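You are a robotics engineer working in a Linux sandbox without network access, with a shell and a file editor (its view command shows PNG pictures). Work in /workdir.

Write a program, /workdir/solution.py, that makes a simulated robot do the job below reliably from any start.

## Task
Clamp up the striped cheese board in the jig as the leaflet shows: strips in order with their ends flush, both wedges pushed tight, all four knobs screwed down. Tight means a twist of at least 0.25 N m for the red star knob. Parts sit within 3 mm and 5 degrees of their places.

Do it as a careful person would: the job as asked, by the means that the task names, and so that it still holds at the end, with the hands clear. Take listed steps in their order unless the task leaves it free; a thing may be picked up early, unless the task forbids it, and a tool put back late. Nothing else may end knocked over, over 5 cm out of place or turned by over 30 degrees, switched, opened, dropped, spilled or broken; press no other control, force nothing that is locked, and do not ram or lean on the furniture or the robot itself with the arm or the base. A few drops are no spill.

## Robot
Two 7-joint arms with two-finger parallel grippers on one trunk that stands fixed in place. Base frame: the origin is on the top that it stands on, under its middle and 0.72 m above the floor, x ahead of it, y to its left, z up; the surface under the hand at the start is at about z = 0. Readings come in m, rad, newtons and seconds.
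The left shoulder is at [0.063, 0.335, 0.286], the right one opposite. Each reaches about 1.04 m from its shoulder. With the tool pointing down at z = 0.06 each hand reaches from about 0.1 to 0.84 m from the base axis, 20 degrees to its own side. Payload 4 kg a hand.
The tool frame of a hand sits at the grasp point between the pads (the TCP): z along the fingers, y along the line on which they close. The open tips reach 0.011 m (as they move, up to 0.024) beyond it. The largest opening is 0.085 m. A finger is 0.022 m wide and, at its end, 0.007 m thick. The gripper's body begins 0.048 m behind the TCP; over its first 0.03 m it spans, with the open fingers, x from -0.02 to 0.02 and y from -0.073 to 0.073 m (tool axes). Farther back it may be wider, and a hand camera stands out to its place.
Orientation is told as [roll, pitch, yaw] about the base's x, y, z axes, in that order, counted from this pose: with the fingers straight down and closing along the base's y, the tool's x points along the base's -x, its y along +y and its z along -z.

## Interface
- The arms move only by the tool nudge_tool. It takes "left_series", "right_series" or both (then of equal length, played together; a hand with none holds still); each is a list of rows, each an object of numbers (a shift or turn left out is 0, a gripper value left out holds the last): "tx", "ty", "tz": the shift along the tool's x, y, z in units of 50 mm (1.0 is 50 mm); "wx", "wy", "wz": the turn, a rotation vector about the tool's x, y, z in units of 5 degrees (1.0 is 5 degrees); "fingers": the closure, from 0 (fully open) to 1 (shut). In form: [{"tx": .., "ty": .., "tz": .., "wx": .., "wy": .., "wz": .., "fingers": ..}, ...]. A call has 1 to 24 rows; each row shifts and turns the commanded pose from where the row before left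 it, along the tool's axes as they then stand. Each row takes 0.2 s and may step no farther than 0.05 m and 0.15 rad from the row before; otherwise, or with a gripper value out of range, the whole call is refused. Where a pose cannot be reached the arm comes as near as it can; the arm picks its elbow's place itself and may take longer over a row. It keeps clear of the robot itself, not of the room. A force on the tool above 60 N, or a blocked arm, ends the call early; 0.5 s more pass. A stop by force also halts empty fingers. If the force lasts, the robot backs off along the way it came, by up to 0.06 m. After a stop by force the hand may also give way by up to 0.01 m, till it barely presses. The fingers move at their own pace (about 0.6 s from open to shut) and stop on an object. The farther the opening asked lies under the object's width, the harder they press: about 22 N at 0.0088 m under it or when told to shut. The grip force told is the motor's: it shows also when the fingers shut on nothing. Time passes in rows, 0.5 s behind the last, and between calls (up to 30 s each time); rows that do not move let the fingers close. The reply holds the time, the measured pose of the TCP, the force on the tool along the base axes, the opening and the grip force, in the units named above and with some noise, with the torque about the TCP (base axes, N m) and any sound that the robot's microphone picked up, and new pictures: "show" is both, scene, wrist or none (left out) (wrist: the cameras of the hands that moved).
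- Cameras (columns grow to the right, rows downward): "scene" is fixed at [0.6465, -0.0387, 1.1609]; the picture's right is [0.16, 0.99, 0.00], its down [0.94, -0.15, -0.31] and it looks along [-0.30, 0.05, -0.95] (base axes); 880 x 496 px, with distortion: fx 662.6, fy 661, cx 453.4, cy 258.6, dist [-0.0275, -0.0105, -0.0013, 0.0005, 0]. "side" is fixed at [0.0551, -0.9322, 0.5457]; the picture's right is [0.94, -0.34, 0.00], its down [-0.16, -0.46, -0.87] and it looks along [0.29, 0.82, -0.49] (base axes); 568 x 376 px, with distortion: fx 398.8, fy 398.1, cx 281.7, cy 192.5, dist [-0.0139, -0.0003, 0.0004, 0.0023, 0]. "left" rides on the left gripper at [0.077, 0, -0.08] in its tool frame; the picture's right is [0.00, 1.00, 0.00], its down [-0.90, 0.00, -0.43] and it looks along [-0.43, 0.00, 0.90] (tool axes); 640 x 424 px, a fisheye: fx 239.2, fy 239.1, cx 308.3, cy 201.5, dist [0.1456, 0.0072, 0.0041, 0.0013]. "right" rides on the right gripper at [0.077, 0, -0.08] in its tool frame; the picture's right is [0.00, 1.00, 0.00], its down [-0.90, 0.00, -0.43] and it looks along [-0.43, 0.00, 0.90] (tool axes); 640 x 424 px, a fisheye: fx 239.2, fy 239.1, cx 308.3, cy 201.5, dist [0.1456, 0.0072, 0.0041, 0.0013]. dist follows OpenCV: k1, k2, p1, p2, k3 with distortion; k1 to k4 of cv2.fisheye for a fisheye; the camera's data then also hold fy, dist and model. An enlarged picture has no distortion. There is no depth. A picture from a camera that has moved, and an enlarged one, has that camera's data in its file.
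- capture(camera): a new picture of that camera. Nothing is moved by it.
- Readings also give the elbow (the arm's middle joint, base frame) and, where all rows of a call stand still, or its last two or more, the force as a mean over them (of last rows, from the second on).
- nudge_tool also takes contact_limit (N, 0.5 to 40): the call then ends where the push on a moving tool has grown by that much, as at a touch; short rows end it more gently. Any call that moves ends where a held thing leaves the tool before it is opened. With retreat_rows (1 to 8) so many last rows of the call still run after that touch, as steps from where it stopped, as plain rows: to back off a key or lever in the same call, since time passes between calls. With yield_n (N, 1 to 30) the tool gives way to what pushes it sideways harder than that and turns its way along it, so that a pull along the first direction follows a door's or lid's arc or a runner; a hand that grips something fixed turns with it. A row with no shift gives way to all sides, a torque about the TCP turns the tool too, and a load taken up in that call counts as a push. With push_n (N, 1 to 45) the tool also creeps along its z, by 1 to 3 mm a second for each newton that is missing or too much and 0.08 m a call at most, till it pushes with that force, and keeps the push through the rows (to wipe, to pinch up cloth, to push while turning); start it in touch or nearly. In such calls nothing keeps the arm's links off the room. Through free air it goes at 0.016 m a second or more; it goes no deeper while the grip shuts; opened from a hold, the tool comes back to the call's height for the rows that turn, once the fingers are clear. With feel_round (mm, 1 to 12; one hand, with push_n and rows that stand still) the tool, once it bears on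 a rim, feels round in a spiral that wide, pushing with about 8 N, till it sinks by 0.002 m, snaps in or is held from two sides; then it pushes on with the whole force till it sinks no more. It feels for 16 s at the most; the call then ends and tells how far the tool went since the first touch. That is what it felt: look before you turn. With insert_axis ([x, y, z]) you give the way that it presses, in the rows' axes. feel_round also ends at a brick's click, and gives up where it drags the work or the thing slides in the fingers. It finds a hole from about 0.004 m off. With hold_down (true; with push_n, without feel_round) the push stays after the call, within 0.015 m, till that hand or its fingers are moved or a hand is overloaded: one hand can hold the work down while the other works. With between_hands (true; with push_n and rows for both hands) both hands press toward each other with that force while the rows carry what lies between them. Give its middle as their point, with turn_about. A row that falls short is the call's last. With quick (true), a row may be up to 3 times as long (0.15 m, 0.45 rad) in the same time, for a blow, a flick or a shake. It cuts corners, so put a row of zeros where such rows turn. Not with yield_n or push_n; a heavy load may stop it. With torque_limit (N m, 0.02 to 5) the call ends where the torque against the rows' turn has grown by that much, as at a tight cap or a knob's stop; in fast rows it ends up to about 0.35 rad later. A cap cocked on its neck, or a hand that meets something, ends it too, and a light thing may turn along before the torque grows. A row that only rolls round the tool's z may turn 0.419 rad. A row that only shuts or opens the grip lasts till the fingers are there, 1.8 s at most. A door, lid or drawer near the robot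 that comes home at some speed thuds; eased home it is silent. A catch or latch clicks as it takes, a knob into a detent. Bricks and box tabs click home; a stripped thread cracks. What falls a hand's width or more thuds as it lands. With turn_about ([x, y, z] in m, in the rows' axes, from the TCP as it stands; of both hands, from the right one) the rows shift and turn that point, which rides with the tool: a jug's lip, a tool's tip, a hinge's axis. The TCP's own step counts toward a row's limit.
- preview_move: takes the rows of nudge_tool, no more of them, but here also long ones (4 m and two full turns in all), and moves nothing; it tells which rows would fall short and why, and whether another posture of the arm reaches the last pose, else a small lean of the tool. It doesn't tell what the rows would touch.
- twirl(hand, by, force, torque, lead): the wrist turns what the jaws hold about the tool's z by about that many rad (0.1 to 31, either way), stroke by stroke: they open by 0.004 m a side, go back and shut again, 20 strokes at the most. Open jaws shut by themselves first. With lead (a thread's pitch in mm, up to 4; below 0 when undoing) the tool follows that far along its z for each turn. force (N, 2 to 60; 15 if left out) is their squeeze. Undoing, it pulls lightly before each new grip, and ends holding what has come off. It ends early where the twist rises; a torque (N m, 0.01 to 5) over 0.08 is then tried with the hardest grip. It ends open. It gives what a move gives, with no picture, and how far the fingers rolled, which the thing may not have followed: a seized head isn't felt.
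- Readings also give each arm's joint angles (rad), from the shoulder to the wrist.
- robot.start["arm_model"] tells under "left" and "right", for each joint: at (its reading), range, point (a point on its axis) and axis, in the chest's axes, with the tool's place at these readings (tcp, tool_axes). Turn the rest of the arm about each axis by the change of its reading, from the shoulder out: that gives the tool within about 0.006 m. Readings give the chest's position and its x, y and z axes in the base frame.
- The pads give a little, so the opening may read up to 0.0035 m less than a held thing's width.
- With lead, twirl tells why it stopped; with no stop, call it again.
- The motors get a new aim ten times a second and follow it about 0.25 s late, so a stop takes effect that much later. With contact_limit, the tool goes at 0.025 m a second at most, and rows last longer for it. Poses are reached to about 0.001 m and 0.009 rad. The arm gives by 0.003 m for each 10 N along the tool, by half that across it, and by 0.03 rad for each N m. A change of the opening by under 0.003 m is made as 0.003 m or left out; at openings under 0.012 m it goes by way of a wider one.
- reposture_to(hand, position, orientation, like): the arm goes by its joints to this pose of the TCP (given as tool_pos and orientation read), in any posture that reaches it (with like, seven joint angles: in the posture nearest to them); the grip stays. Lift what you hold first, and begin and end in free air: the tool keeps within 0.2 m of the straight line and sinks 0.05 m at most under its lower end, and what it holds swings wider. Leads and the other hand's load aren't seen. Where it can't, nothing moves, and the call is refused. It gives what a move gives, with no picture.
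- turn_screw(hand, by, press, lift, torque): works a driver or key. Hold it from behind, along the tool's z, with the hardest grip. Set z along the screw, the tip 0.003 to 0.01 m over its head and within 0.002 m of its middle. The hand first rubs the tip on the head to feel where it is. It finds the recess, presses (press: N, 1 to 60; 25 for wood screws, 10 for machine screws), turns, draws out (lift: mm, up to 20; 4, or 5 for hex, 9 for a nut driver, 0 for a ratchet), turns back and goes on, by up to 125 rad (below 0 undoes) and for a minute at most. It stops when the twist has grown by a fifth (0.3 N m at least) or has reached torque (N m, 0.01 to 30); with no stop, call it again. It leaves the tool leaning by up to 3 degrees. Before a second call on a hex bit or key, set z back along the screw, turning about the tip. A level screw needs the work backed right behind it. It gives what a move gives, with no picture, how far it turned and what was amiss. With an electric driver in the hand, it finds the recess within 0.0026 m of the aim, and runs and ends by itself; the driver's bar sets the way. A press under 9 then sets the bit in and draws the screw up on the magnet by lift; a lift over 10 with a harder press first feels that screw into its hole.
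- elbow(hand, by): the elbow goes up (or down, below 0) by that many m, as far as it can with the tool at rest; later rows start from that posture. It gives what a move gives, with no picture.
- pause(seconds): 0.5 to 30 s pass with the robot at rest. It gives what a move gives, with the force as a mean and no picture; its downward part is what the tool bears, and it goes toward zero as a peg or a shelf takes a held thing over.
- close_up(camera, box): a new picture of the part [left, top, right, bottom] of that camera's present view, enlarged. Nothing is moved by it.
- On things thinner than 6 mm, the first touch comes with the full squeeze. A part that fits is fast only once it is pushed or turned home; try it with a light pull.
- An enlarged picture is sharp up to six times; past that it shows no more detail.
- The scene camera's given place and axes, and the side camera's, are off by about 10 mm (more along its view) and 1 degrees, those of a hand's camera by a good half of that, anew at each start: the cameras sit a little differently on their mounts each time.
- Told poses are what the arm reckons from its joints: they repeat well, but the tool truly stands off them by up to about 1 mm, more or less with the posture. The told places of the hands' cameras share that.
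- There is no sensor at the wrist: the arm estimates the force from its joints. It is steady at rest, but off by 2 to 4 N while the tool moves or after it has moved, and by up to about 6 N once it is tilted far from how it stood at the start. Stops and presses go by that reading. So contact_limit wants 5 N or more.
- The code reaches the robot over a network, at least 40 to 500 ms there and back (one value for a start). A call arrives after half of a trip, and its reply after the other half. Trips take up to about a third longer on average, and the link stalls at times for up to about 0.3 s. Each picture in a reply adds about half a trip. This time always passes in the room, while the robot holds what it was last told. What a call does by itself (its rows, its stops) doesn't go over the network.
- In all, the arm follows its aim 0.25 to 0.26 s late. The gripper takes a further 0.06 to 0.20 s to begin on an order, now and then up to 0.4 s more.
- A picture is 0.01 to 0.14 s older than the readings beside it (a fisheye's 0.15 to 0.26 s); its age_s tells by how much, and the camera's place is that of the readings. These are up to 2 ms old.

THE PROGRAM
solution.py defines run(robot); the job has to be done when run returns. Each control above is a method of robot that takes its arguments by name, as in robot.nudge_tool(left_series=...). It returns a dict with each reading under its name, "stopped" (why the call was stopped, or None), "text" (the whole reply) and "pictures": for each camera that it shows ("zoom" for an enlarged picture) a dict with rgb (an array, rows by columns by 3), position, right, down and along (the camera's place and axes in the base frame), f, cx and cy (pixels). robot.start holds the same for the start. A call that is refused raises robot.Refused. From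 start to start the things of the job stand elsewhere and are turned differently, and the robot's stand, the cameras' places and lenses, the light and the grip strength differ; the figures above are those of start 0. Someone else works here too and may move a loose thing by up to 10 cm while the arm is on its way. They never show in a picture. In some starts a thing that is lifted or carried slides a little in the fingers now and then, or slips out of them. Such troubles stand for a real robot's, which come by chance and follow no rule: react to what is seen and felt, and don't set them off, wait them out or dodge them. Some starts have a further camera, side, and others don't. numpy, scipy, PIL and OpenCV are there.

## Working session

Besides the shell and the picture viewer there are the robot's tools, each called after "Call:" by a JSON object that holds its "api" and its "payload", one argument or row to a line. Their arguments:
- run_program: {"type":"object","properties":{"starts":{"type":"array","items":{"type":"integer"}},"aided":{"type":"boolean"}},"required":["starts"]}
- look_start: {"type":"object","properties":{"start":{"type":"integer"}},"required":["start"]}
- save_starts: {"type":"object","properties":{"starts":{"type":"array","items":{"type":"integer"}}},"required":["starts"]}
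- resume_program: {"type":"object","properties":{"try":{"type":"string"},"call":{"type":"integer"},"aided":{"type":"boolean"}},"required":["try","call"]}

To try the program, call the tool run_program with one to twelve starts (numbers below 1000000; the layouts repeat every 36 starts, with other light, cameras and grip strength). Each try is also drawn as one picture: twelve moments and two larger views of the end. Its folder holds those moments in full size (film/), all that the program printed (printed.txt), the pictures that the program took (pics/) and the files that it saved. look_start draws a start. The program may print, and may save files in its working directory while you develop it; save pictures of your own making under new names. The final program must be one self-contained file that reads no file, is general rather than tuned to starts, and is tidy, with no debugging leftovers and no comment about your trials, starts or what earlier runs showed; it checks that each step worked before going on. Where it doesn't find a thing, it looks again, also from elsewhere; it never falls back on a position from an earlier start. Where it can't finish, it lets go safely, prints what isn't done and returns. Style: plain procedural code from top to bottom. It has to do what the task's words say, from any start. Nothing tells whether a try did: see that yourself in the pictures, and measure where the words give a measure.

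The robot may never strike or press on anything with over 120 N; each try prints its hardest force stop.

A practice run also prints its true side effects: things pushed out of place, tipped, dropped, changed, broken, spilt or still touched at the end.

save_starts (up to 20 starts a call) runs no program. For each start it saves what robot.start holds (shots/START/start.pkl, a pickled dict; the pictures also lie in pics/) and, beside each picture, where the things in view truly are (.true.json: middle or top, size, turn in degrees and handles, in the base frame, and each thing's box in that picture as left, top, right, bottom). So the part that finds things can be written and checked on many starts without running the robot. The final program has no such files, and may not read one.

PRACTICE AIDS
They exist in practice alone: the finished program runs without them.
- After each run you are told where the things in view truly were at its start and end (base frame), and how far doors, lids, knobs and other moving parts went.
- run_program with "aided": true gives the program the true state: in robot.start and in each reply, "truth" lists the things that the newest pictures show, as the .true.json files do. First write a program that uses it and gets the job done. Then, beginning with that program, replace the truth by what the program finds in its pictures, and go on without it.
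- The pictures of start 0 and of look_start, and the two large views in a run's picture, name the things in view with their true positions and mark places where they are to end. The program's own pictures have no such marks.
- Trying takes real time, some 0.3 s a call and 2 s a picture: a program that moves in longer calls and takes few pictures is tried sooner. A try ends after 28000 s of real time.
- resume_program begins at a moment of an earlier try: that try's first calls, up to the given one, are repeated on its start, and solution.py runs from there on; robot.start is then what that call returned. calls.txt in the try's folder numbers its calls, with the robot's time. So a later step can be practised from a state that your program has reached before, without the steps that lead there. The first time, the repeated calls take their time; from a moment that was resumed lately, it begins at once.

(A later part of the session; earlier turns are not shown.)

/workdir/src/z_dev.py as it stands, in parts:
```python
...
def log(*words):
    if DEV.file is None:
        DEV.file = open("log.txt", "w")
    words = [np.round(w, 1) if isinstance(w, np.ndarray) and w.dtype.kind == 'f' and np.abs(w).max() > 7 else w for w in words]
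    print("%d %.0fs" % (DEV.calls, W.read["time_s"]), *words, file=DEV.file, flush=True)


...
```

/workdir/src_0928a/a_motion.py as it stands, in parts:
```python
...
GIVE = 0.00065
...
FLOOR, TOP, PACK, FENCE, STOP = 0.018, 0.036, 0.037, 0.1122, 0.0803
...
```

```bash
cd /workdir; cat > dl.sh <<'E'
#!/bin/bash
# dl.sh run from-pattern lines
grep -E "FORCED|LOST|odd|GIVE|BLOCKED|no route|aside|plan|NOT HOME|grip|taken|push h|push N|drag|STOP|seen wedge|seen caul|onto|felt|move ended|drive|look " runs/$1/log.txt | awk "/$2/{f=1} f" | sed -E "s/\('knob', array\([^)]*\), 0, 0\.[0-9]+\),? ?//g; s/array//g; s/  +/ /g" | cut -c1-185 | head -${3:-60}
E
chmod +x dl.sh; echo == 122; ./dl.sh 042_start122 "plan .* wedge" 75 | grep -vE " look | grip "; echo == 123;  ./dl.sh 042_start123 "plan .* wedge" 70 | grep -vE " look | grip "
```

```text
== 122
471 748s plan right wedge [ 0.637 -0.232 0.016 1.772 0. 0.002] hold [ 0. 0. 0.031 0. -0. 0. ] 0.0345 cost 1.02 True
483 772s FORCED wedge [ 0.027 -0.17 0.115 -1.478]
483 772s LOST wedge [ 0.376 -0.099 0.115 -1.477 -0.002 0.002]
521 829s odd [('wedge', ([ 0.091, -0.23 , 0.011, -1.285, -0. , 0.012]), 1.6, 0.48)] LACK []
521 829s plan right wedge [ 0.475 -0.251 0.016 4.39 0. 0.008] hold [ 0. 0. 0.031 0. -0. 0. ] 0.0345 cost 0.86 True
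567 917s odd [('wedge', ([ 0.091, -0.229, 0.011, -1.284, -0. , -0.001]), 1.6, 0.53)] LACK []
567 917s plan right wedge [ 0.423 -0.3 0.016 4.413 0. -0. ] hold [ 0. 0. 0.031 0. -0. 0. ] 0.0345 cost 0.80 True
581 963s drive 0.6 [-2.8, 2.1, 1.8]
582 964s drive 0.3 [-3.3, 3.5, 1.6]
583 965s drive 0.3 [-3.4, 3.4, 1.7]
584 966s drive -1.1 [-3.0, 3.1, 1.4]
588 970s plan left wedge [ 0.439 -0.159 0.011 5. 0. -0.001] hold [-0. -0.005 0.016 1.571 -0.45 0. ] 0.066 cost 5.40 False
599 993s aside left [ 0.246 -0.17 0.022 -6.283 1.021 -0. ]
644 1073s odd [] LACK []
644 1073s plan left wedge [ 0.231 -0.17 0.016 4.629 0. -0.019] hold [ 0. 0. 0.031 3.142 -0. 0. ] 0.0345 cost 1.06 True
654 1113s FORCED wedge [ 0.055 -0.09 0.11 -0.085]
654 1113s LOST wedge [ 0.404 -0.02 0.11 -6.367 -0.004 -0.002]
693 1171s odd [('wedge', ([ 0.11 , -0.107, 0.016, -3.061, -0. , -0.016]), 0, 0.34)] LACK []
693 1171s plan right wedge [ 0.459 -0.037 0.016 3.223 0. -0.016] hold [ 0. 0. 0.031 0. -0. 0. ] 0.0345 cost 2.49 True
707 1219s drive -0.9 [3.1, 0.6, 0.5]
708 1220s drive -0.3 [3.6, 1.4, 0.0]
714 1227s seen wedge [-25.2 -88. 34.6 91.7 1.8 -0.1] 1.38 True
714 1227s seen wedge [ 29. -86.5 34. 3061.4 -0.2 0.7] 1.10 True
714 1227s plan right wedge [ 0.378 -0.018 0.034 3.053 -0. 0. ] hold [ 0. 0. 0.031 0. -0. 0. ] 0.0345 cost 1.11 False
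720 1237s drive -0.4 [2.5, -1.9, 0.9]
721 1238s drive -0.2 [2.3, -1.7, 1.0]
727 1244s seen wedge [-25.2 -87.9 34.6 90.8 1.4 -0.4] 1.38 True
727 1244s seen wedge [ 24.7 -86.2 33.9 3063. 0.1 0.9] 1.05 True
727 1244s plan right wedge [ 0.373 -0.018 0.034 3.053 -0. 0. ] hold [ 0. 0. 0.031 0. -0. 0. ] 0.0345 cost 1.10 False
733 1254s drive -0.2 [-0.5, 0.2, 1.4]
739 1260s seen wedge [-25.2 -88. 34.6 92.2 1.5 -0.2] 1.40 True
739 1260s seen wedge [ 28. -86.4 34. 3061.8 -0.2 0.8] 1.09 True
739 1260s plan right wedge [ 0.377 -0.018 0.034 3.053 -0. 0. ] hold [ 0. 0. 0.031 0. -0. 0. ] 0.0345 cost 1.11 False
745 1270s drive -0.2 [2.8, 0.6, 0.8]
751 1277s seen wedge [-25.2 -87.9 34.4 91.2 1. -0.5] 1.36 True
751 1277s seen wedge [ 26.5 -86.2 34. 3059.1 0.1 0.7] 1.10 True
762 1292s seen wedge [-25.2 -88. 34.5 92.1 1.4 -0.2] 1.39 True
762 1292s seen wedge [ 27.9 -86.5 34. 3061.6 0. 0.7] 1.09 True
762 1292s plan right wedge [ 0.376 -0.018 0.034 3.053 -0. 0. ] hold [ 0. 0. 0.031 0. -0. 0. ] 0.0345 cost 1.11 False
768 1301s drive -1.0 [2.6, 2.1, 0.8]
769 1302s drive -0.7 [3.8, 2.6, 0.6]
770 1303s drive 0.1 [3.6, 1.6, 0.3]
776 1310s seen wedge [-25.3 -87.9 34.6 91.1 1.2 -0.6] 1.43 True
776 1310s seen wedge [ 25.1 -89.2 33.9 3055.3 -0.3 -0.6] 0.98 True
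776 1310s plan right wedge [ 0.374 -0.018 0.034 3.053 -0. 0. ] hold [ 0. 0. 0.031 0. -0. 0. ] 0.0345 cost 1.10 False
782 1321s drive 0.4 [-1.3, -3.2, 2.5]
783 1322s drive 0.2 [-0.4, -3.4, 1.7]
789 1329s seen wedge [-25.6 -87.9 34.5 92.1 1. -0.3] 1.44 True
789 1329s seen wedge [ 26.6 -86.3 33.9 3059.7 -0.2 0.7] 1.11 True
792 1331s plan right caul [ 0.538 -0.282 0.013 1.588 -0.004 0.014] hold [-0.04 0. 0.022 0. -0. 0. ] 0.038 cost 1.08 True
802 1348s FORCED caul [ 0.129 -0.267 0.117 2.661]
802 1348s LOST caul [ 0.478 -0.197 0.117 -3.621 -0.002 0.002]
840 1401s odd [] LACK []
840 1401s plan right caul [ 0.462 -0.197 0.016 2.369 -0.024 0.03 ] hold [-0.04 0. 0.022 0. -0. 0. ] 0.038 cost 1.02 True
855 1449s onto [ 0.465 0.093 4.733 1.106 -4.372 0.67 ] [0.3, -0.8, 4.7]
856 1466s felt [ 1. 2.3 1.8 45.1 -0.4 -7.3] [-8.5, 3.0, 8.7]
859 1469s seen caul [ 66.4 0.1 54.7 1570.8 35.1 0.1] 1.16 True
873 1498s plan left caul [ 0.487 0.095 0.012 1.665 0. -0.006] hold [-0.04 0. 0.022 0. -0. 0. ] 0.038 cost 1.08 True
== 123
494 845s plan left wedge [ 0.456 -0.172 0.016 3.222 0. -0.008] hold [ 0. 0. 0.031 3.142 -0. 0. ] 0.0345 cost 0.91 True
508 879s FORCED wedge [-0.055 -0.089 0.111 -3.053]
508 879s LOST wedge [ 0.292 -0.07 0.111 -3.054 0. 0.004]
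546 938s odd [('wedge', ([-0.069, -0.097, 0.028, -0.033, -0. , -0.012]), 1.6, 0.62), ('caul', ([ 0.198, -0.359, 0.036, 1.557, 0.086, 0.005]), 0, 0.61)] LACK []
546 938s plan right wedge [ 0.263 -0.077 0.028 -0.034 0. -0.012] hold [ 0. 0.005 0.016 -1.571 -0.45 0. ] 0.066 cost 5.32 False
546 938s drag left [-0.069 -0.097 0.07 3.142 -0. 0. ] [-0.019 0. 0. ] 1.604853357707776
551 978s dragged [ -86.8 -98.5 61.1 -3140.7 2. 2. ] [3.1, 2.6, 8.3]
590 1036s odd [('wedge', ([-0.08 , -0.098, 0.028, -0.048, -0. , -0.005]), 1.6, 0.59)] LACK []
590 1036s plan right wedge [ 0.267 -0.078 0.028 -0.05 0. -0.005] hold [ 0. 0.005 0.016 -1.571 -0.45 0. ] 0.061 cost 5.64 False
597 1067s aside right [ 0.154 -0.14 0.022 -3.142 1.021 -0. ]
642 1145s odd [] LACK []
642 1145s plan left wedge [ 0.17 -0.139 0.016 4.728 0. -0.002] hold [ 0. 0. 0.031 3.142 -0. 0. ] 0.0345 cost 0.75 True
653 1193s FORCED wedge [-0.054 -0.09 0.11 -3.057]
653 1193s LOST wedge [ 0.293 -0.07 0.11 -3.058 0.002 0.003]
691 1251s odd [('wedge', ([-0.057, -0.086, 0.043, 0.089, 0.036, 0.001]), 0, 0.43)] LACK []
691 1251s plan left wedge [ 0.29 -0.066 0.043 0.088 0.036 0.001] hold [ 0. 0. 0.031 0. -0. 0. ] 0.0345 cost 0.46 False
706 1302s aside left [ 0.211 -0.08 0.047 -6.336 -0.014 0.001]
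711 1311s aside left [ 0.189 -0.1 0.047 -3.98 -0.014 0.001]
716 1322s aside left [ 0.19 -0.139 0.047 -4.765 -0.014 0.001]
721 1330s aside left [ 0.209 -0.161 0.047 -2.409 -0.014 0.001]
767 1405s odd [('caul', ([ 0.194, -0.365, 0.012, 1.548, -0.004, 0.035]), 1.6, 0.43)] LACK []
767 1405s plan left wedge [ 0.196 -0.161 0.016 3.889 0. 0.011] hold [ 0. 0. 0.031 0. -0. 0. ] 0.0345 cost 0.91 True
782 1456s drive 0.2 [-1.7, 2.6, -1.4]
785 1459s plan right wedge [ 0.647 -0.232 0.016 6.148 0. -0.005] hold [-0. -0.009 0.031 1.571 -0.45 0. ] 0.066 cost 3.29 False
795 1482s aside right [ 0.21 -0.071 0.047 -1.571 -0.45 0. ]
802 1500s plan right wedge [ 0.21 -0.08 0.016 3.141 0. 0. ] hold [ 0. 0. 0.031 0. -0. 0. ] 0.0345 cost 0.50 True
812 1515s FORCED wedge [ 0.056 -0.089 0.11 3.052]
812 1515s LOST wedge [ 0.403 -0.069 0.11 -3.232 -0.003 -0.002]
850 1576s odd [('wedge', ([ 0.053, -0.104, 0.039, 1.572, 0.141, -0.003]), 1.6, 0.62)] LACK []
888 1660s odd [('caul', ([ 0.198, -0.351, 0.043, 1.556, 0.064, -0.009]), 0, 0.56), ('wedge', ([ 0.053, -0.103, 0.04 , 1.584, 0.086, -0.009]), 1.6, 0.48)] LACK []
926 1740s odd [('wedge', ([ 0.052, -0.104, 0.041, 1.574, 0.129, -0.015]), 1.6, 0.46), ('caul', ([ 0.194, -0.365, 0.012, 1.549, -0.004, 0.037]), 1.6, 0.44)] LACK []
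926 1740s plan right wedge [ 0.4 -0.084 0.041 1.572 0.129 -0.015] hold [-0.013 0. 0.018 3.142 0.6 0. ] 0.048 cost 15.31 False
933 1782s plan right wedge [ 0.17 -0.06 0.011 3.142 0. 0. ] hold [-0. -0.005 0.016 1.571 -0.45 0. ] 0.066 cost 5.07 False
933 1782s aside right [ 0.183 -0.06 0.029 -0. 0.6 0. ]
938 1792s plan right wedge [0.17 0.02 0.011 3.142 0. 0. ] hold [-0. -0.005 0.016 1.571 -0.45 0. ] 0.066 cost 5.15 False
938 1792s aside right [0.183 0.02 0.029 0. 0.6 0. ]
943 1800s plan left wedge [0.49 0.42 0.011 0.785 0. 0. ] hold [-0. -0.005 0.016 1.571 -0.45 0. ] 0.066 cost 5.21 False
943 1800s aside right [ 0.481 0.411 0.029 -2.356 0.6 0. ]
990 1898s odd [('wedge', ([ 0.14 , 0.399, 0.011, -2.354, -0. , 0.004]), 1.6, 0.53)] LACK []
990 1898s plan left wedge [0.488 0.418 0.011 3.927 0. 0.004] hold [-0. -0.005 0.016 1.571 -0.45 0. ] 0.066 cost 5.21 False
997 1934s aside left [ 0.519 0.391 0.022 -3.927 1.021 -0. ]
1009 1962s move ended left None [ 0.224 0.04 0.315 -3.142 0. 0. ] [ 0.233 0.084 0.317 -3.082 -0.004 0. ] [1.84, 1.063, 2.358, 1.854, 2.375, -2.051, -2.766]
1043 2038s odd [('caul', ([ 0.195, -0.365, 0.011, 1.548, -0. , -0.011]), 1.6, 0.56)] LACK []
1043 2038s plan left wedge [0.531 0.379 0.016 0.711 0. 0.003] hold [ 0. 0. 0.031 3.142 -0. 0. ] 0.0345 cost 0.92 True
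1054 2087s FORCED wedge [0.059 0.04 0.115 0.799]
1054 2087s LOST wedge [ 0.407 0.06 0.115 -5.485 0.004 0.002]
1092 2143s odd [('wedge', ([ 0.071, 0.072, 0.053, -2.105, -0. , 0.007]), 0, 0.65)] LACK []
1092 2143s plan left wedge [0.418 0.092 0.053 4.177 0. 0.007] hold [ 0. 0. 0.031 0. -0. 0. ] 0.0345 cost 0.64 True
```

```bash
cd /workdir; ls; wc -l src/*.py; cat build.py; cat dl.sh; nproc
```

```text
C.pkl
J.pkl
ba.py
base.py
build.py
dl.sh
e.py
e0.npy
e1.npy
e1.py
e2.py
e3.py
ed.py
exp.py
exp_body.py
fake.py
kl.sh
knobs.pkl
ld.py
lib.py
mont.py
mot.py
old
p1.py
p2.py
pics
plot_layout.py
runs
seen.pkl
sh.py
shots
show.py
slid.pkl
solution.py
src
src_0927a
src_0927b
src_0927c
src_0927d
src_0927e
src_0927f
src_0927g
src_0928a
start0
t.py
t10.py
t11.py
t12.py
t13.py
t14.py
t15.py
t16.py
t17.py
t18.py
t19.py
t2.py
t20.py
t21.py
t22.py
t23.py
t24.py
t25.py
t26.py
t27.py
t28.py
t29.py
t3.py
t30.py
t31.py
t32.py
t33.py
t34.py
t4.py
t5.py
t6.py
t7.py
t8.py
t9.py
tr.py
v
   245 src/a_motion.py
    78 src/b_camera.py
    92 src/c_fit.py
    64 src/d_jig.py
   328 src/f_find.py
   157 src/g_space.py
   115 src/h_survey.py
   539 src/i_grasp.py
   350 src/j_lay.py
    77 src/m_run.py
   123 src/z_dev.py
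  2168 total
"""build.py [LAST] [RESUME state file]: the practice build; build.py final: the clean one."""
import sys,glob,re
src=''.join(open(f).read() for f in sorted(glob.glob('/workdir/src/[a-w]_*.py')))
if sys.argv[1:2]==['final']:
    out=[];dedent=None
    for l in src.split('\n'):
        if dedent is not None:
            if l.startswith(' '*(dedent+4)): out.append(l[4:]);continue
            dedent=None
        if l.endswith('# DEV'):
            if 'resumed(robot)' in l: dedent=len(l)-len(l.lstrip())
            continue
        out.append(l)
    src=re.sub(r'\n{4,}','\n\n\n','\n'.join(out)).replace('LAST','20')
else:
    src+=open('/workdir/src/z_dev.py').read()+'\nLAST=%s\nRESUME=%r\n'%((sys.argv[1:2] or [20])[0],['/workdir/'+f for f in sys.argv[2:]])
import os
if os.environ.get('DROPS'): src+='DROPS=True\n'
open('/workdir/solution.py','w').write(src);compile(src,'s','exec');print(len(src.splitlines()),'lines')
#!/bin/bash
# dl.sh run from-pattern lines
grep -E "FORCED|LOST|odd|GIVE|BLOCKED|no route|aside|plan|NOT HOME|grip|taken|push h|push N|drag|STOP|seen wedge|seen caul|onto|felt|move ended|drive|look " runs/$1/log.txt | awk "/$2/{f=1} f" | sed -E "s/\('knob', array\([^)]*\), 0, 0\.[0-9]+\),? ?//g; s/array//g; s/  +/ /g" | cut -c1-185 | head -${3:-60}
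2
```

```bash
cd /workdir; cat src/a_motion.py src/b_camera.py
```

```text
"""Clamp up the striped cheese board in its jig, as the leaflet shows.

The hand cameras are calibrated on the jig, the loose parts are found by colour and outline, and every
part is looked at before it is taken, in the hand, and where it has been put.
"""
from itertools import product
from types import SimpleNamespace

import cv2
import numpy as np
from scipy.optimize import least_squares
from scipy.spatial.transform import Rotation

PI = np.pi
DOWN = np.diag([-1.0, 1.0, -1.0])
SHOULDER = {"left": np.array([0.063, 0.335, 0.286]), "right": np.array([0.063, -0.335, 0.286])}
OTHER = {"left": "right", "right": "left"}
SIDE = {"left": 1.0, "right": -1.0}
UPPER_ARM, FOREARM, WRIST, HOVER = 0.4208, 0.3143, 0.3095, 0.08

# How far the arm gives sideways for each newton.
GIVE = 0.00065

# The jig, in its own frame: x along the strips toward the end stop, y toward the fence.
FLOOR, TOP, PACK, FENCE, STOP = 0.018, 0.036, 0.037, 0.1122, 0.0803
PEG_X, PEG_Y = 0.024, -0.1035
STUD_X, STUD_Y, STUD_TOP = 0.066, 0.136, 0.076
TAPER = np.arctan(0.0045 / 0.05)

# From the jig's middle to that of a tight wedge: a millimetre deeper than the leaflet draws it, so that the two all but meet.
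WEDGE_IN = 0.026

# A stroke on a knob ends at this twist, which is well over what counts as tight.
TORQUE = 0.6

# A knob's turn from one lobe to the next, its thread's pitch, and how far it runs down the stud.
LOBE, PITCH, THREAD = 2 * PI / 5, 0.00125, 0.0075

# The low rails that are screwed down beside it: x, y and length.
RAILS = [(x, y, length) for x in (-0.065, 0.035) for y, length in ((0.3135, 0.277), (-0.325, 0.304))]

# The jig's floor, fence, front rail and end stop, and those rails: x, y, their sizes, and the top.
BLOCKS = [(0, -0.005, 0.196, 0.234, FLOOR), (0, 0.1312, 0.196, 0.038, TOP), (0, -0.136, 0.196, 0.028, TOP),
          (0.089, 0.028, 0.018, 0.168, 0.0295)] + [(x, y, 0.016, length, 0.006) for x, y, length in RAILS]

# How far the bench reaches beyond the jig's middle.
BENCH = (0.395, 0.495)

# From the fence outward.
ORDER = ["walnut", "maple", "padauk", "maple", "walnut", "cherry", "walnut", "maple", "padauk", "maple", "walnut", "bar"]

# For each kind of part: colour, length, width, height and how many there are.
KINDS = {
    "caul": ("pale", 0.296, 0.022, 0.024, 2), "maple": ("pale", 0.160, 0.016, 0.019, 4),
    "walnut": ("walnut", 0.160, 0.014, 0.019, 4), "padauk": ("red", 0.160, 0.012, 0.019, 2),
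    "cherry": ("cherry", 0.160, 0.030, 0.019, 1), "bar": ("blue", 0.160, 0.018, 0.018, 1),
    "wedge": ("yellow", 0.050, 0.021, 0.032, 2), "knob": ("red", 0.038, 0.0365, 0.022, 4),
}

# How far a knob is tipped over in each way it can lie (on its hub, on hub and rim, on its edge, on its face),
# and how high its middle then is.
KNOB_LIES = {0.0: 0.011, 0.9: 0.0133, PI / 2: 0.0168, PI: 0.011}

# The tilt that marks a wedge which stands on its thick end.
ON_END = -PI / 2

# For each colour: brightness, red over green, green over blue (logarithms, after white balance).
COLOURS = {
    "mat": [(3.0, -0.2, 0.12), (3.6, -0.27, 0.17), (4.5, -0.23, 0.19), (5.3, -0.15, 0.15)],
    "grey": [(5.35, 0.0, 0.0), (5.55, -0.06, -0.1)],
    "pale": [(4.2, 0.09, 0.16), (5.1, 0.09, 0.2), (5.4, 0.05, 0.14), (5.51, 0.04, 0.11), (5.57, 0.0, 0.01)],
    "pine": [(4.4, 0.3, 0.54), (4.75, 0.25, 0.44), (5.0, 0.19, 0.38), (5.2, 0.15, 0.34), (5.5, 0.09, 0.27)],
    "walnut": [(3.9, 0.36, 0.33), (4.7, 0.33, 0.31), (5.25, 0.22, 0.25), (5.5, 0.22, 0.3)],
    "red": [(4.1, 1.1, 0.33), (4.7, 0.85, 0.3), (5.0, 0.68, 0.3), (5.3, 0.4, 0.25)],
    "pink": [(5.1, 0.7, 0.16), (5.3, 0.4, 0.1), (5.47, 0.2, 0.04)],
    "blush": [(4.6, 0.28, 0.06), (5.3, 0.18, 0.04), (5.5, 0.12, 0.03)],
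    "cherry": [(4.5, 0.5, 0.71), (5.1, 0.34, 0.62), (5.3, 0.22, 0.55)],
    "yellow": [(4.0, 0.2, 1.0), (4.65, 0.21, 1.1), (5.1, 0.12, 0.88), (5.3, 0.04, 0.65)],
    "blue": [(4.4, -0.47, -0.42), (5.1, -0.42, -0.27)],
}

# The other colours that a kind takes on in glare or under a tinted light, and how much they count.
TINTS = {"walnut": {"pine": 0.4}, "maple": {"pine": 0.6, "blush": 0.4}, "caul": {"pine": 0.3, "blush": 0.7},
         "padauk": {"pink": 1, "blush": 0.7}, "knob": {"pink": 1, "blush": 1}}
HUE = {name: i for i, name in enumerate(COLOURS)}

# Parts of a hand camera's view: ahead of the fingers, round them, and from the picture's top down to them.
AHEAD, CLOSE, WIDE = (143, 0, 473, 210), (158, 30, 458, 330), (138, 0, 478, 340)

# What the program knows at the moment.
W = SimpleNamespace()


def log(*words): pass  # DEV


# ---------------------------------------------------------------- poses: [x, y, z, yaw, pitch, roll]


def turn(vector):
    return Rotation.from_rotvec(vector).as_matrix()


def wrap(angle, period=2 * PI):
    return (angle + period / 2) % period - period / 2


def frame(pose):
    """Axes of a thing."""
    (cy, cp, cr), (sy, sp, sr) = np.cos(pose[3:]), np.sin(pose[3:])
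    return np.array([[cy * cp, cy * sp * sr - sy * cr, cy * sp * cr + sy * sr],
                     [sy * cp, sy * sp * sr + cy * cr, sy * sp * cr - cy * sr], [-sp, cp * sr, cp * cr]])


def axes(pose):
    """Axes of a tool, which points down at zero pitch and roll."""
    return frame(pose) @ DOWN


def pose_from(position, matrix):
    return np.r_[position, np.arctan2(matrix[1, 0], matrix[0, 0]), -np.arcsin(np.clip(matrix[2, 0], -1, 1)),
                 np.arctan2(matrix[2, 1], matrix[2, 2])]


def placed(pose, points):
    return pose[:3] + np.asarray(points) @ frame(pose).T


def chain(pose, inner):
    """A pose that is given in the frame of another, in the base frame."""
    return pose_from(placed(pose, inner[:3]), frame(pose) @ frame(inner))


def within(pose, outer):
    """A pose in the frame of another."""
    return pose_from((pose[:3] - outer[:3]) @ frame(outer), frame(outer).T @ frame(pose))


def undo(pose):
    return within(np.zeros(6), pose)


def raised(pose, by):
    return pose + [0, 0, by, 0, 0, 0]


def bearing(hand, point):
    return np.arctan2(point[1] - SHOULDER[hand][1], point[0] - SHOULDER[hand][0])


def wrist(pose):
    return pose[:3] + WRIST * frame(pose)[:, 2]


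def wound(pose, middle):
    """The same pose, with the one of its equal yaws that lies nearest to middle."""
    return np.r_[pose[:3], middle + wrap(pose[3] - middle), pose[4:]]


def for_arm(hand, pose):
    """The same pose, with its yaw within the travel of the arm's last joint."""
    return wound(pose, bearing(hand, wrist(pose)) - PI)


def strain(hand, pose):
    """How near the arm is to its limits at a pose: 0 at ease, endless out of reach."""
    reach = wrist(pose) - SHOULDER[hand]
    span, heading = np.linalg.norm(reach), np.arctan2(reach[1], reach[0])
    twist = abs(pose[3] + PI - heading)
    if not 0.25 < span < 0.722 or twist > 3.0:
        return np.inf
    slope = np.arccos((span ** 2 + FOREARM ** 2 - UPPER_ARM ** 2) / (2 * span * FOREARM)) - np.arcsin(reach[2] / span)
    bend = np.arccos(np.clip(frame(pose)[:, 2] @ [-np.cos(heading) * np.cos(slope), -np.sin(heading) * np.cos(slope), np.sin(slope)], -1, 1))
    return 3 * max(0, twist - 2.4) + 40 * max(0, 0.275 - span, span - 0.70) + 10 * max(0, bend - 1.9)


# ---------------------------------------------------------------- moving


def call(name, **arguments):
    W.read = getattr(W.robot, name)(**arguments)
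    note(name, arguments)  # DEV
    return W.read


def measured(hand):
    return wound(np.r_[W.read[hand + "_tool_pos"], W.read[hand + "_orientation"][::-1]], W.aim[hand][3])


def opening_of(hand):
    return W.read[hand + "_gripper_width"]


def between(start, end, step, angle):
    change = end - start
    count = int(max(1, np.ceil(np.linalg.norm(change[:3]) / step), np.ceil(np.abs(change[3:]).sum() / angle)))
    return start + change * np.arange(1, count + 1)[:, None] / count


def move(hand, *poses, opening=None, step=0.048, settle=0, **options):
    """Go through the poses; False where the arm was stopped or fell short."""
    rows, start, last = [], W.aim[hand], W.aim[hand]
    for pose in poses:
        for point in between(last, pose, step, 0.145):
            shift = axes(last).T @ (point[:3] - last[:3]) / 0.05
            twist = Rotation.from_matrix(axes(last).T @ axes(point)).as_rotvec() / np.radians(5)
            rows.append(dict(zip(("tx", "ty", "tz", "wx", "wy", "wz"), np.r_[shift, twist].tolist())))
            last = point
    rows += [{} for _ in range(settle if rows else 1)]
    if opening is not None:
        rows[0]["fingers"] = float(np.clip(1 - opening / 0.085, 0, 1))
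    stopped = None
    for first in range(0, len(rows), 24):
        stopped = stopped or call("nudge_tool", **{hand + "_series": rows[first:first + 24]}, **options)["stopped"]
    W.aim[hand], way = last, (last - start)[:3]
    error = np.abs(measured(hand) - last)
    if stopped and "row's line" in stopped and way.any():
        W.aim[hand] = start + (last - start) * ((measured(hand) - start)[:3] @ way) / (way @ way)
        return False
    if stopped or (poses and not options and (error[:3].max() > 0.01 or error[3:].max() > 0.06)):
        log('move ended', hand, stopped, last, measured(hand), W.read[hand + '_joint angles'])  # DEV
        W.aim[hand] = measured(hand)
        return False
    return True


def reposture(hand, pose, like):
    """Go by the joints to a pose in free air; this also ends any drift between the arm's own aim and the one kept here."""
    try:
        call("reposture_to", hand=hand, position=pose[:3].tolist(), orientation=wrap(pose[:2:-1]).tolist(), like=list(like))
    except W.robot.Refused:
        log('REFUSED', traceback.format_exc()[-200:])  # DEV
        return False
    W.aim[hand] = pose if not W.read["stopped"] else measured(hand)
    return not W.read["stopped"]


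def rest_pose(hand):
    heading = 0.7 * SIDE[hand]
    return np.r_[SHOULDER[hand][:2] + 0.36 * np.array([np.cos(heading), np.sin(heading)]), 0.33, heading - PI, 0, 0]


def straighten(hand):
    """Take up the plain elbow-up posture at the place of rest."""
    reposture(hand, rest_pose(hand), [-0.7, 0.2, 0.0, 1.6, 0.0, 1.35, 0.0])


# ---------------------------------------------------------------- pictures


def camera(view, mount=None):
    """Place and axes of the camera that took a view, with its mount's error taken out."""
    if mount is None:
        mount = W.mount[view.hand]
    if view.known[0] is not mount:
        view.known = mount, (view.place + view.axes @ mount[:3], view.axes @ turn(mount[3:]))
    return view.known[1]


def project(view, points, mount=None):
    place, directions = camera(view, mount)
    local = (points - place) @ directions
    return view.middle + view.focal * local[..., :2] / np.maximum(local[..., 2:], 1e-3)


def sample(image, pixels):
    flat = pixels.reshape(len(pixels), -1, 2).astype(np.float32)
    return cv2.remap(image, flat, None, cv2.INTER_LINEAR).reshape(pixels.shape[:-1] + image.shape[2:])


def grid(low, high, cell, height):
    x, y = np.meshgrid(np.arange(low[0], high[0], cell), np.arange(low[1], high[1], cell), indexing="ij")
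    return np.stack([x, y, np.full_like(x, height)], -1)


def make_view(hand, picture, pose, opening):
    """A picture with its camera's data, its tones for finding edges, and a mask that leaves out the fingers."""
    left, _, right = np.linalg.svd(np.c_[picture["right"], picture["down"], picture["along"]])
    view = SimpleNamespace(hand=hand, place=np.array(picture["position"]), axes=left @ right, focal=picture["f"],
                           middle=np.array([picture["cx"], picture["cy"]]), rgb=picture["rgb"], known=(None, None))
    logs = np.log(cv2.GaussianBlur(view.rgb.astype(np.float32), (0, 0), 0.7) + 25)
    view.tones = logs @ np.float32([[0.4, 1.5, 0.0], [0.4, -1.5, -1.0], [0.2, 0.0, 1.0]])
    view.clear = np.ones(view.rgb.shape[:2], np.float32)
    half = opening / 2
    levels = [(0.026, half - 0.001, half + 0.011), (-0.02, half - 0.001, half + 0.026), (-0.05, 0, 0.07)]
    for side in (-1, 1):
        finger = np.array([[x, side * y, z] for z, *span in levels for y in span for x in (-0.014, 0.014)])
        cv2.fillConvexPoly(view.clear, cv2.convexHull(np.int32(project(view, pose[:3] + finger @ axes(pose).T))), 0)
    return view


def snap(hand, box=CLOSE):
    picture = W.robot.close_up(camera=hand, box=list(box))["pictures"]["zoom"]
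    keep(hand, picture, box)  # DEV
    return make_view(hand, picture, measured(hand), opening_of(hand))


def hues_at(view, pixels):
    """How far each pixel's colour agrees with each of the known colours; all zero where it is not in sight."""
    rgb = sample(view.rgb, pixels)
    logs = np.log(np.where(rgb > 250, 255, np.minimum(rgb / W.white[view.hand], 255)) + 8, dtype=np.float32)
    light, red, green = logs.mean(-1), logs[..., 0] - logs[..., 1], logs[..., 1] - logs[..., 2]
    shares = []
    for table in COLOURS.values():
        levels, reds, greens = np.transpose(table)
        a, b = np.interp(light, levels, reds), np.interp(light, levels, greens)
        shares.append(1 / (1 + ((red - a) ** 2 + (green - b) ** 2) / (0.07 + 0.1 * np.hypot(a, b)) ** 2) ** 3)
    shares = np.stack(shares, -1)
    return np.float32(shares / shares.sum(-1, keepdims=True) * (sample(view.clear, pixels) > 0.99)[..., None])


def hues(view, points):
    return hues_at(view, project(view, points))


def fused_hues(views, points):
    """The colours at these points over several views, the steepest counting most."""
    total = 0
    for view in views:
        sight = camera(view)[0] - points
        steep = sight[..., 2] / np.linalg.norm(sight, axis=-1)
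        total = total + hues(view, points) * np.float32(np.clip(steep - 0.6, 0, 1) ** 2)[..., None]
    return total / np.maximum(total.sum(-1, keepdims=True), 1e-4)
```

```bash
cd /workdir; cat src/c_fit.py src/d_jig.py src/h_survey.py
```

```text
# ---------------------------------------------------------------- fitting known shapes to edges


def rectangle(x0, x1, y0, y1):
    return np.array([[x0, y0], [x1, y0], [x1, y1], [x0, y1]])


def edges(corners, top, foot=None, sides=None):
    """Short pieces of a prism's rims: their two ends, and the way they must face to be seen."""
    pieces = []
    for i in range(len(corners)) if sides is None else sides:
        a, b = corners[i], corners[(i + 1) % len(corners)]
        length = np.linalg.norm(b - a)
        outward = [(b - a)[1] / length, (a - b)[0] / length, 0]
        count = max(1 + int(length > 0.009), round(length / 0.025))
        for k in range(count):
            p, q = a + (b - a) * (k + 0.12) / count, a + (b - a) * (k + 0.88) / count
            pieces.append([[*p, top], [*q, top], [0, 0, 1]])
            if foot is not None:
                pieces.append([[*p, foot], [*q, foot], outward])
    return np.array(pieces)


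def halved(pieces):
    middles = pieces[:, :2].mean(1)
    return np.concatenate([np.stack([pieces[:, k], middles, pieces[:, 2]], 1) for k in (0, 1)])


def profiles(view, pieces, pose, reach):
    """For each piece in sight: its middle, its normal in the picture and the contrast along that normal."""
    ends = placed(pose, pieces[:, :2])
    sight = camera(view)[0] - ends.mean(1)
    facing = np.sum(pieces[:, 2] @ frame(pose).T * sight, 1) / np.linalg.norm(sight, axis=1) > 0.12
    pixels = project(view, ends)
    along = pixels[:, 1] - pixels[:, 0]
    normals = along[:, ::-1] * [1, -1] / (np.linalg.norm(along, axis=1, keepdims=True) + 1e-9)
    line = pixels[:, :1] + along[:, None] * np.linspace(0, 1, 9)[:, None]
    seen = facing & (sample(view.clear, line).min(1) > 0.99)
    comb = line[:, :, None] + normals[:, None, None] * np.arange(-reach - 1, reach + 1.1, 0.5)[:, None]
    tones = sample(view.tones, np.clip(comb, 0, len(view.tones) - 1)).mean(1)
    contrast = np.linalg.norm(tones[:, 4:] - tones[:, :-4], axis=2)
    return pieces[seen, :2].mean(1), normals[seen], contrast[seen]


def match(views, pieces, pose, spread):
    """One round of the fit: the pose within the spread that lays most rims on edges, and those edges."""
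    nearest = min(np.linalg.norm(camera(view)[0] - pose[:3]) / view.focal for view in views)
    size = np.abs(pieces[:, :2]).max()
    reach = int(np.clip((2.2 * spread[:3].max() + size * spread[3:].max()) / nearest, 4, 60))
    found, slopes = [], []
    for view in views:
        points, normals, contrast = profiles(view, pieces, pose, reach)
        pixels = project(view, placed(pose, points))
        slopes.append(np.stack([np.sum((project(view, placed(pose + 0.01 * step, points)) - pixels) * normals, 1)
                                for step in np.diag(spread)], 1) * 100)
        found.append((view, points, normals, pixels, contrast))
    slopes, contrast = np.concatenate(slopes), np.concatenate([item[4] for item in found])
    if len(slopes) < 8:
        return pose, 0.0, []
    crest = contrast / (contrast + 0.12) * (contrast / (cv2.dilate(contrast, np.ones((1, 7))) + 1e-6)) ** 2
    rows, dice = np.arange(len(slopes)), np.random.default_rng(0)
    best, width = np.zeros((1, 6)), 1.0
    for blur in (0.2, 0.12, 0.06, 0.03, 0.0, 0.0):
        soft = cv2.GaussianBlur(cv2.dilate(crest, np.ones((1, 1 + 2 * int(blur * reach)))), (0, 1), 1 + blur * reach)
        tries = np.r_[best, best[dice.integers(len(best), size=1500)] + dice.normal(0, width, (1500, 6))]
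        spots = np.clip(np.rint(2 * (tries @ slopes.T + reach)), 0, 4 * reach).astype(int)
        merit = soft[rows, spots].mean(1) - 0.004 * np.sum(tries ** 2, 1)
        best, width = tries[np.argsort(-merit)[:25]], width * 0.5
    change = best[0]
    offsets = np.arange(-reach, reach + 0.1, 0.5)
    for tolerance in (1.5, 1.0, 1.0):
        peak = np.argmax(crest * np.exp(-0.5 * ((offsets - (slopes @ change)[:, None]) / 2.5) ** 2), 1)
        peak = np.clip(peak, 1, 4 * reach - 1)
        before, at, after = (contrast[rows, peak + k] for k in (-1, 0, 1))
        shift = offsets[peak] + np.clip(0.25 * (after - before) / np.maximum(2 * at - before - after, 1e-6), -0.5, 0.5)
        weight = crest[rows, peak] / (1 + ((shift - slopes @ change) / tolerance) ** 2)
        change = np.linalg.solve(slopes.T * weight @ slopes + 0.3 * np.eye(6), slopes.T @ (weight * shift))
    links, first = [], 0
    for view, points, normals, pixels, _ in found:
        part = slice(first, first + len(points))
        links.append((view, points, normals, pixels + normals * shift[part, None], weight[part]))
        first += len(points)
    return pose + change * spread, float(weight.mean()), links


def fit(views, pieces, pose, spread):
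    """Pose of a thing from a guess, how well its rims lie on edges (0 to 1), and those edges."""
    spread = np.array(spread, float)
    pose = match(views, pieces, np.array(pose, float), spread)[0]
    return match(views, pieces, pose, spread * 0.35)


# ---------------------------------------------------------------- finding the jig


def jig_edges():
    fence, rail = rectangle(-0.0983, 0.0983, FENCE, 0.1505), rectangle(-0.0983, 0.0983, -0.1505, -0.1222)
    stop, floor = rectangle(STOP, 0.0983, -0.056, FENCE), rectangle(-0.0983, 0.0983, -0.1222, FENCE)
    return np.concatenate([edges(fence, TOP, FLOOR, [0]), edges(fence, TOP, None, [1, 2, 3]),
                           edges(rail, TOP, FLOOR, [2]), edges(rail, TOP, None, [0, 1, 3]),
                           edges(stop, 0.0293, FLOOR, [0, 3]), edges(stop, 0.0293, None, [1]),
                           edges(floor, FLOOR, None, [3])])


def spot_jig(view):
    """The jig's rough place in one view, from its grey floor and pale rim on the green mat."""
    plane = grid([0.05, view.place[1] - 0.6], [0.7, view.place[1] + 0.6], 0.004, 0.028)
    chroma = np.ascontiguousarray(sample(view.tones, np.clip(project(view, plane), 0, len(view.tones) - 1))[..., 1:])
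    tries = []
    for yaw in np.radians(np.arange(-20, 21, 4)):
        x, y, _ = np.moveaxis(grid([-0.124, -0.164], [0.126, 0.166], 0.004, 0) @ turn([0, 0, yaw]), -1, 0)
        body = (np.abs(x) < 0.098) & (np.abs(y) < 0.15)
        rim = body & ((y > FENCE) | (y < -0.122) | ((x > STOP) & (y > -0.056)))
        pattern = np.where(rim[..., None], [0.13, -0.18], np.where(body[..., None], [0, 0], [-0.28, -0.15]))
        likeness = cv2.matchTemplate(chroma, np.float32(pattern), cv2.TM_CCOEFF_NORMED)
        for _ in range(3):
            i, j = np.unravel_index(likeness.argmax(), likeness.shape)
            tries.append((likeness[i, j], np.r_[plane[i, j, :2] + [0.124, 0.164], 0, yaw, 0, 0]))
            likeness[max(i - 8, 0):i + 9, max(j - 8, 0):j + 9] = -1
    tries.sort(key=lambda item: -item[0])
    fits = [fit([view], jig_edges(), pose, [0.007, 0.007, 0.008, 0.03, 0.005, 0.005])[:2] for _, pose in tries[:12]]
    pose, quality = max(fits, key=lambda item: item[1])
    log('spot', pose, quality, sorted(np.round([f[1] for f in fits], 2).tolist()), tries[0][0])  # DEV
    return np.r_[pose[:2], 0, pose[3], 0, 0] if quality > 0.52 else None


def calibrate(hand, views, jig):
    """Find together where the jig stands for this hand, how its camera sits on the mount, and its white."""
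    def misses(values, links):
        pose, mount = np.r_[values[6:8], 0, values[8], 0, 0], values[:6].copy()
        return np.concatenate([np.sqrt(weight) * np.sum((project(view, placed(pose, points), mount) - pixels) * normals, 1)
                               for view, points, normals, pixels, weight in links] + [mount * 60])

    rails = [edges(rectangle(x - 0.008, x + 0.008, y - length / 2, y + length / 2), 0.006, None, [1, 3]) for x, y, length in RAILS]
    pieces = np.concatenate([jig_edges()] + [rail[::2] for rail in rails])
    values = np.r_[W.mount[hand], jig[[0, 1, 3]]]
    rounds = [(jig_edges(), [0.011, 0.011, 0.009, 0.02, 0.008, 0.008]), (pieces, [0.002, 0.002, 0.002, 0.005, 0.005, 0.005])]
    for model, spread in rounds[hand in W.jig:]:
        fits = [fit([view], model, jig, spread) for view in views]
        links = [link for _, quality, found in fits if quality > 0.33 for link in found]
        if len(links) < 3:
            return False
        for tolerance in (3.0, 0.7):
            values = least_squares(misses, values, args=(links,), loss="cauchy", f_scale=tolerance, x_scale=0.001).x
        W.mount[hand], jig = values[:6], np.r_[values[6:8], 0, values[8], 0, 0]
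    floor = placed(jig, grid([-0.06, -0.07], [0.05, 0.08], 0.005, FLOOR))
    greys = np.concatenate([sample(view.rgb, pixels)[sample(view.clear, pixels) > 0.99]
                            for view in views for pixels in [project(view, floor)]])
    greys = np.median(greys / (greys.mean(1, keepdims=True) + 1e-6), 0)
    if np.median(np.abs(misses(values, links))) > 1.0:
        return False
    W.jig[hand], W.white[hand] = jig, greys
    log('cal', hand, jig[[0, 1, 3]] * 1000, values[:6] * 1000, np.round([f[1] for f in fits], 2), np.median(np.abs(misses(values, links))), greys)  # DEV
    return True


# ---------------------------------------------------------------- looking round


def view_from_above(hand, pose, box=AHEAD):
    """A picture from high over the bench, where nothing stands in the way."""
    if not move(hand, pose, settle=1):
        straighten(hand)
        move(hand, pose, settle=1)
    return snap(hand, box)


def find_jig():
    for y in (0.26, 0.55, 0.0, 0.4, -0.15):
        jig = spot_jig(view_from_above("left", view_pose("left", [0.36, y], 0.44, -PI), (108, 0, 508, 250)))
        if jig is not None:
            return jig
    raise RuntimeError("the jig is not to be seen")


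def calibration_views(hand, jig, distance):
    away = bearing(hand, jig) - PI
    return [view_from_above(hand, view_pose(hand, placed(jig, [0, aside, 0]), distance, away + yaw))
            for yaw, aside in ((-1.3, 0.05), (-0.4, -0.09), (0.4, 0.09), (1.3, -0.05))]


def working_views(hand, jig):
    """Pictures of the jig from the height at which the hand works over it."""
    poses = [for_arm(hand, chain(jig, np.r_[0, aside, 0.115, yaw, 0, 0])) for aside, yaw in ((0.04, 0), (0.04, PI / 2), (-0.04, PI), (-0.04, -PI / 2))]
    return [view_from_above(hand, pose, WIDE) for pose in sorted(poses, key=lambda pose: -pose[3]) if strain(hand, pose) < 1.6]


def bench_views(hand, jig, nudge):
    """Pictures of that part of the bench which this hand overlooks."""
    columns = [y for y in jig[1] + nudge + np.array([-0.47, -0.22, 0.02, 0.22, 0.42]) if (y > -0.06) == (hand == "left")]
    views = []
    for i, y in enumerate(columns[::int(SIDE[hand])]):
        for x in (0.24 + nudge, 0.52 - abs(nudge))[::1 - 2 * (i % 2)]:
            views.append(view_from_above(hand, view_pose(hand, [x, y], 0.38, -PI)))
    return views


def likeliest(found):
    """The best of the finds: no two in one place, and no more of a kind than there are."""
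    parts = []
    for part in sorted(found, key=lambda part: -part.score - part.felt):
        if (sum(other.kind == part.kind for other in parts + W.laid) < KINDS[part.kind][4]
                and all(overlap(part, other) < 0.3 for other in parts)):
            parts.append(part)
    return parts


def certain(found):
    """The parts whose places are not in doubt."""
    return [part for part in likeliest(found) if part.score > 0.42] + W.laid


def take_stock(views):
    """List the loose parts from pictures of the whole bench, and mark where the mat is not bare."""
    jig = W.jig["left"]
    found = [part for part in W.parts if part.felt and look_at(part, best_views(views, part.pose, 4))]
    found += find_by_colour(views, [0.02, jig[1] - 0.68], [0.76, jig[1] + 0.54], 0.0)
    if W.surveys:
        found += [part for part in find_by_colour(views, jig[:2] - [0.2, 0.25], jig[:2] + [0.2, 0.25], FLOOR) if is_stray(part) and part.pose[2] > 0.022]
    found += find_by_outline(views, [0.1, jig[1] - 0.56], [0.73, jig[1] + 0.52], certain(found))
    known = certain(found)
    W.parts = likeliest(found + [part for kind in lacking(known) for part in find_in_space(kind, views, known)])
    for part in W.parts:
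        part.pose = settled(part)
    plane = grid([0.1, jig[1] - 0.5], [0.62, jig[1] + 0.45], 0.005, 0.003)
    W.clutter = plane[fused_hues(views, plane)[..., HUE["mat"]] < 0.6]
    plane = grid([0.1, jig[1] - 0.75], [0.62, jig[1] - 0.5], 0.005, 0.02)
    shares = fused_hues(views, plane)
    W.foreign = plane[cv2.blur(shares.sum(-1) - shares[..., HUE["mat"]], (3, 3)) > 0.75] + [0, 0, 0.02]
    for part in W.parts:
        W.foreign = W.foreign[box_gap(part.pose, part.size + [0, 0, 0.1], W.foreign) > 0.008]
    W.surveys, W.misses = W.surveys + 1, W.misses + 1 if lacking(W.parts + W.laid) else 0
    W.stale = 0 < W.misses < 3
    log('stock', len(W.parts), 'of', len(found), 'min', min([p.score for p in W.parts] + [9]), [(p.kind, p.pose) for p in W.parts if p.tilt])  # DEV


def first_survey():
    """Find the jig, calibrate both cameras on it, and find the leaflet and the parts."""
    jig, views = find_jig(), []
    for hand in ("left", "right"):
        bench = bench_views(hand, jig, 0.0)
        close = calibration_views(hand, jig, 0.31) + [view for view in bench if np.linalg.norm(view.place[:2] - jig[:2]) < 0.33]
        if not calibrate(hand, close, jig) and not calibrate(hand, close + calibration_views(hand, jig, 0.36), jig):
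            raise RuntimeError(f"the {hand} camera could not be calibrated on the jig")
        calibrate(hand, close + working_views(hand, W.jig[hand]) + [view for view in bench if not any(view is other for other in close)], W.jig[hand])
        move(hand, raised(W.aim[hand], 0.1), rest_pose(hand))
        straighten(hand)
        jig, views = W.jig["left"], views + bench
    guess = chain(jig, np.r_[0.196, 0, 0, 0, -np.radians(70), 0])
    pose, quality, _ = fit([view for view in views if view.place[0] > 0.4], edges(rectangle(0, 0.297, -0.21, 0.21), 0, None, [0, 2, 3]),
                           guess, [0.008, 0.008, 1e-4, 0.03, 0.02, 1e-4])
    W.leaflet = pose if quality > 0.25 else guess
    W.furniture = furniture_points()
    take_stock(views)


def survey():
    """Look over the whole bench again, each time from other places."""
    log('SURVEY')  # DEV
    views = []
    for hand in OTHER:
        rest(hand)
    for hand in OTHER:
        move(hand, opening=0.085)
        views += bench_views(hand, W.jig["left"], (0.0, 0.035, -0.035)[W.surveys % 3])
        if hand == ("left" if W.jig["left"][1] > 0 else "right"):
            views += calibration_views(hand, W.jig[hand], 0.31)
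        rest(hand)
    take_stock(views)
```

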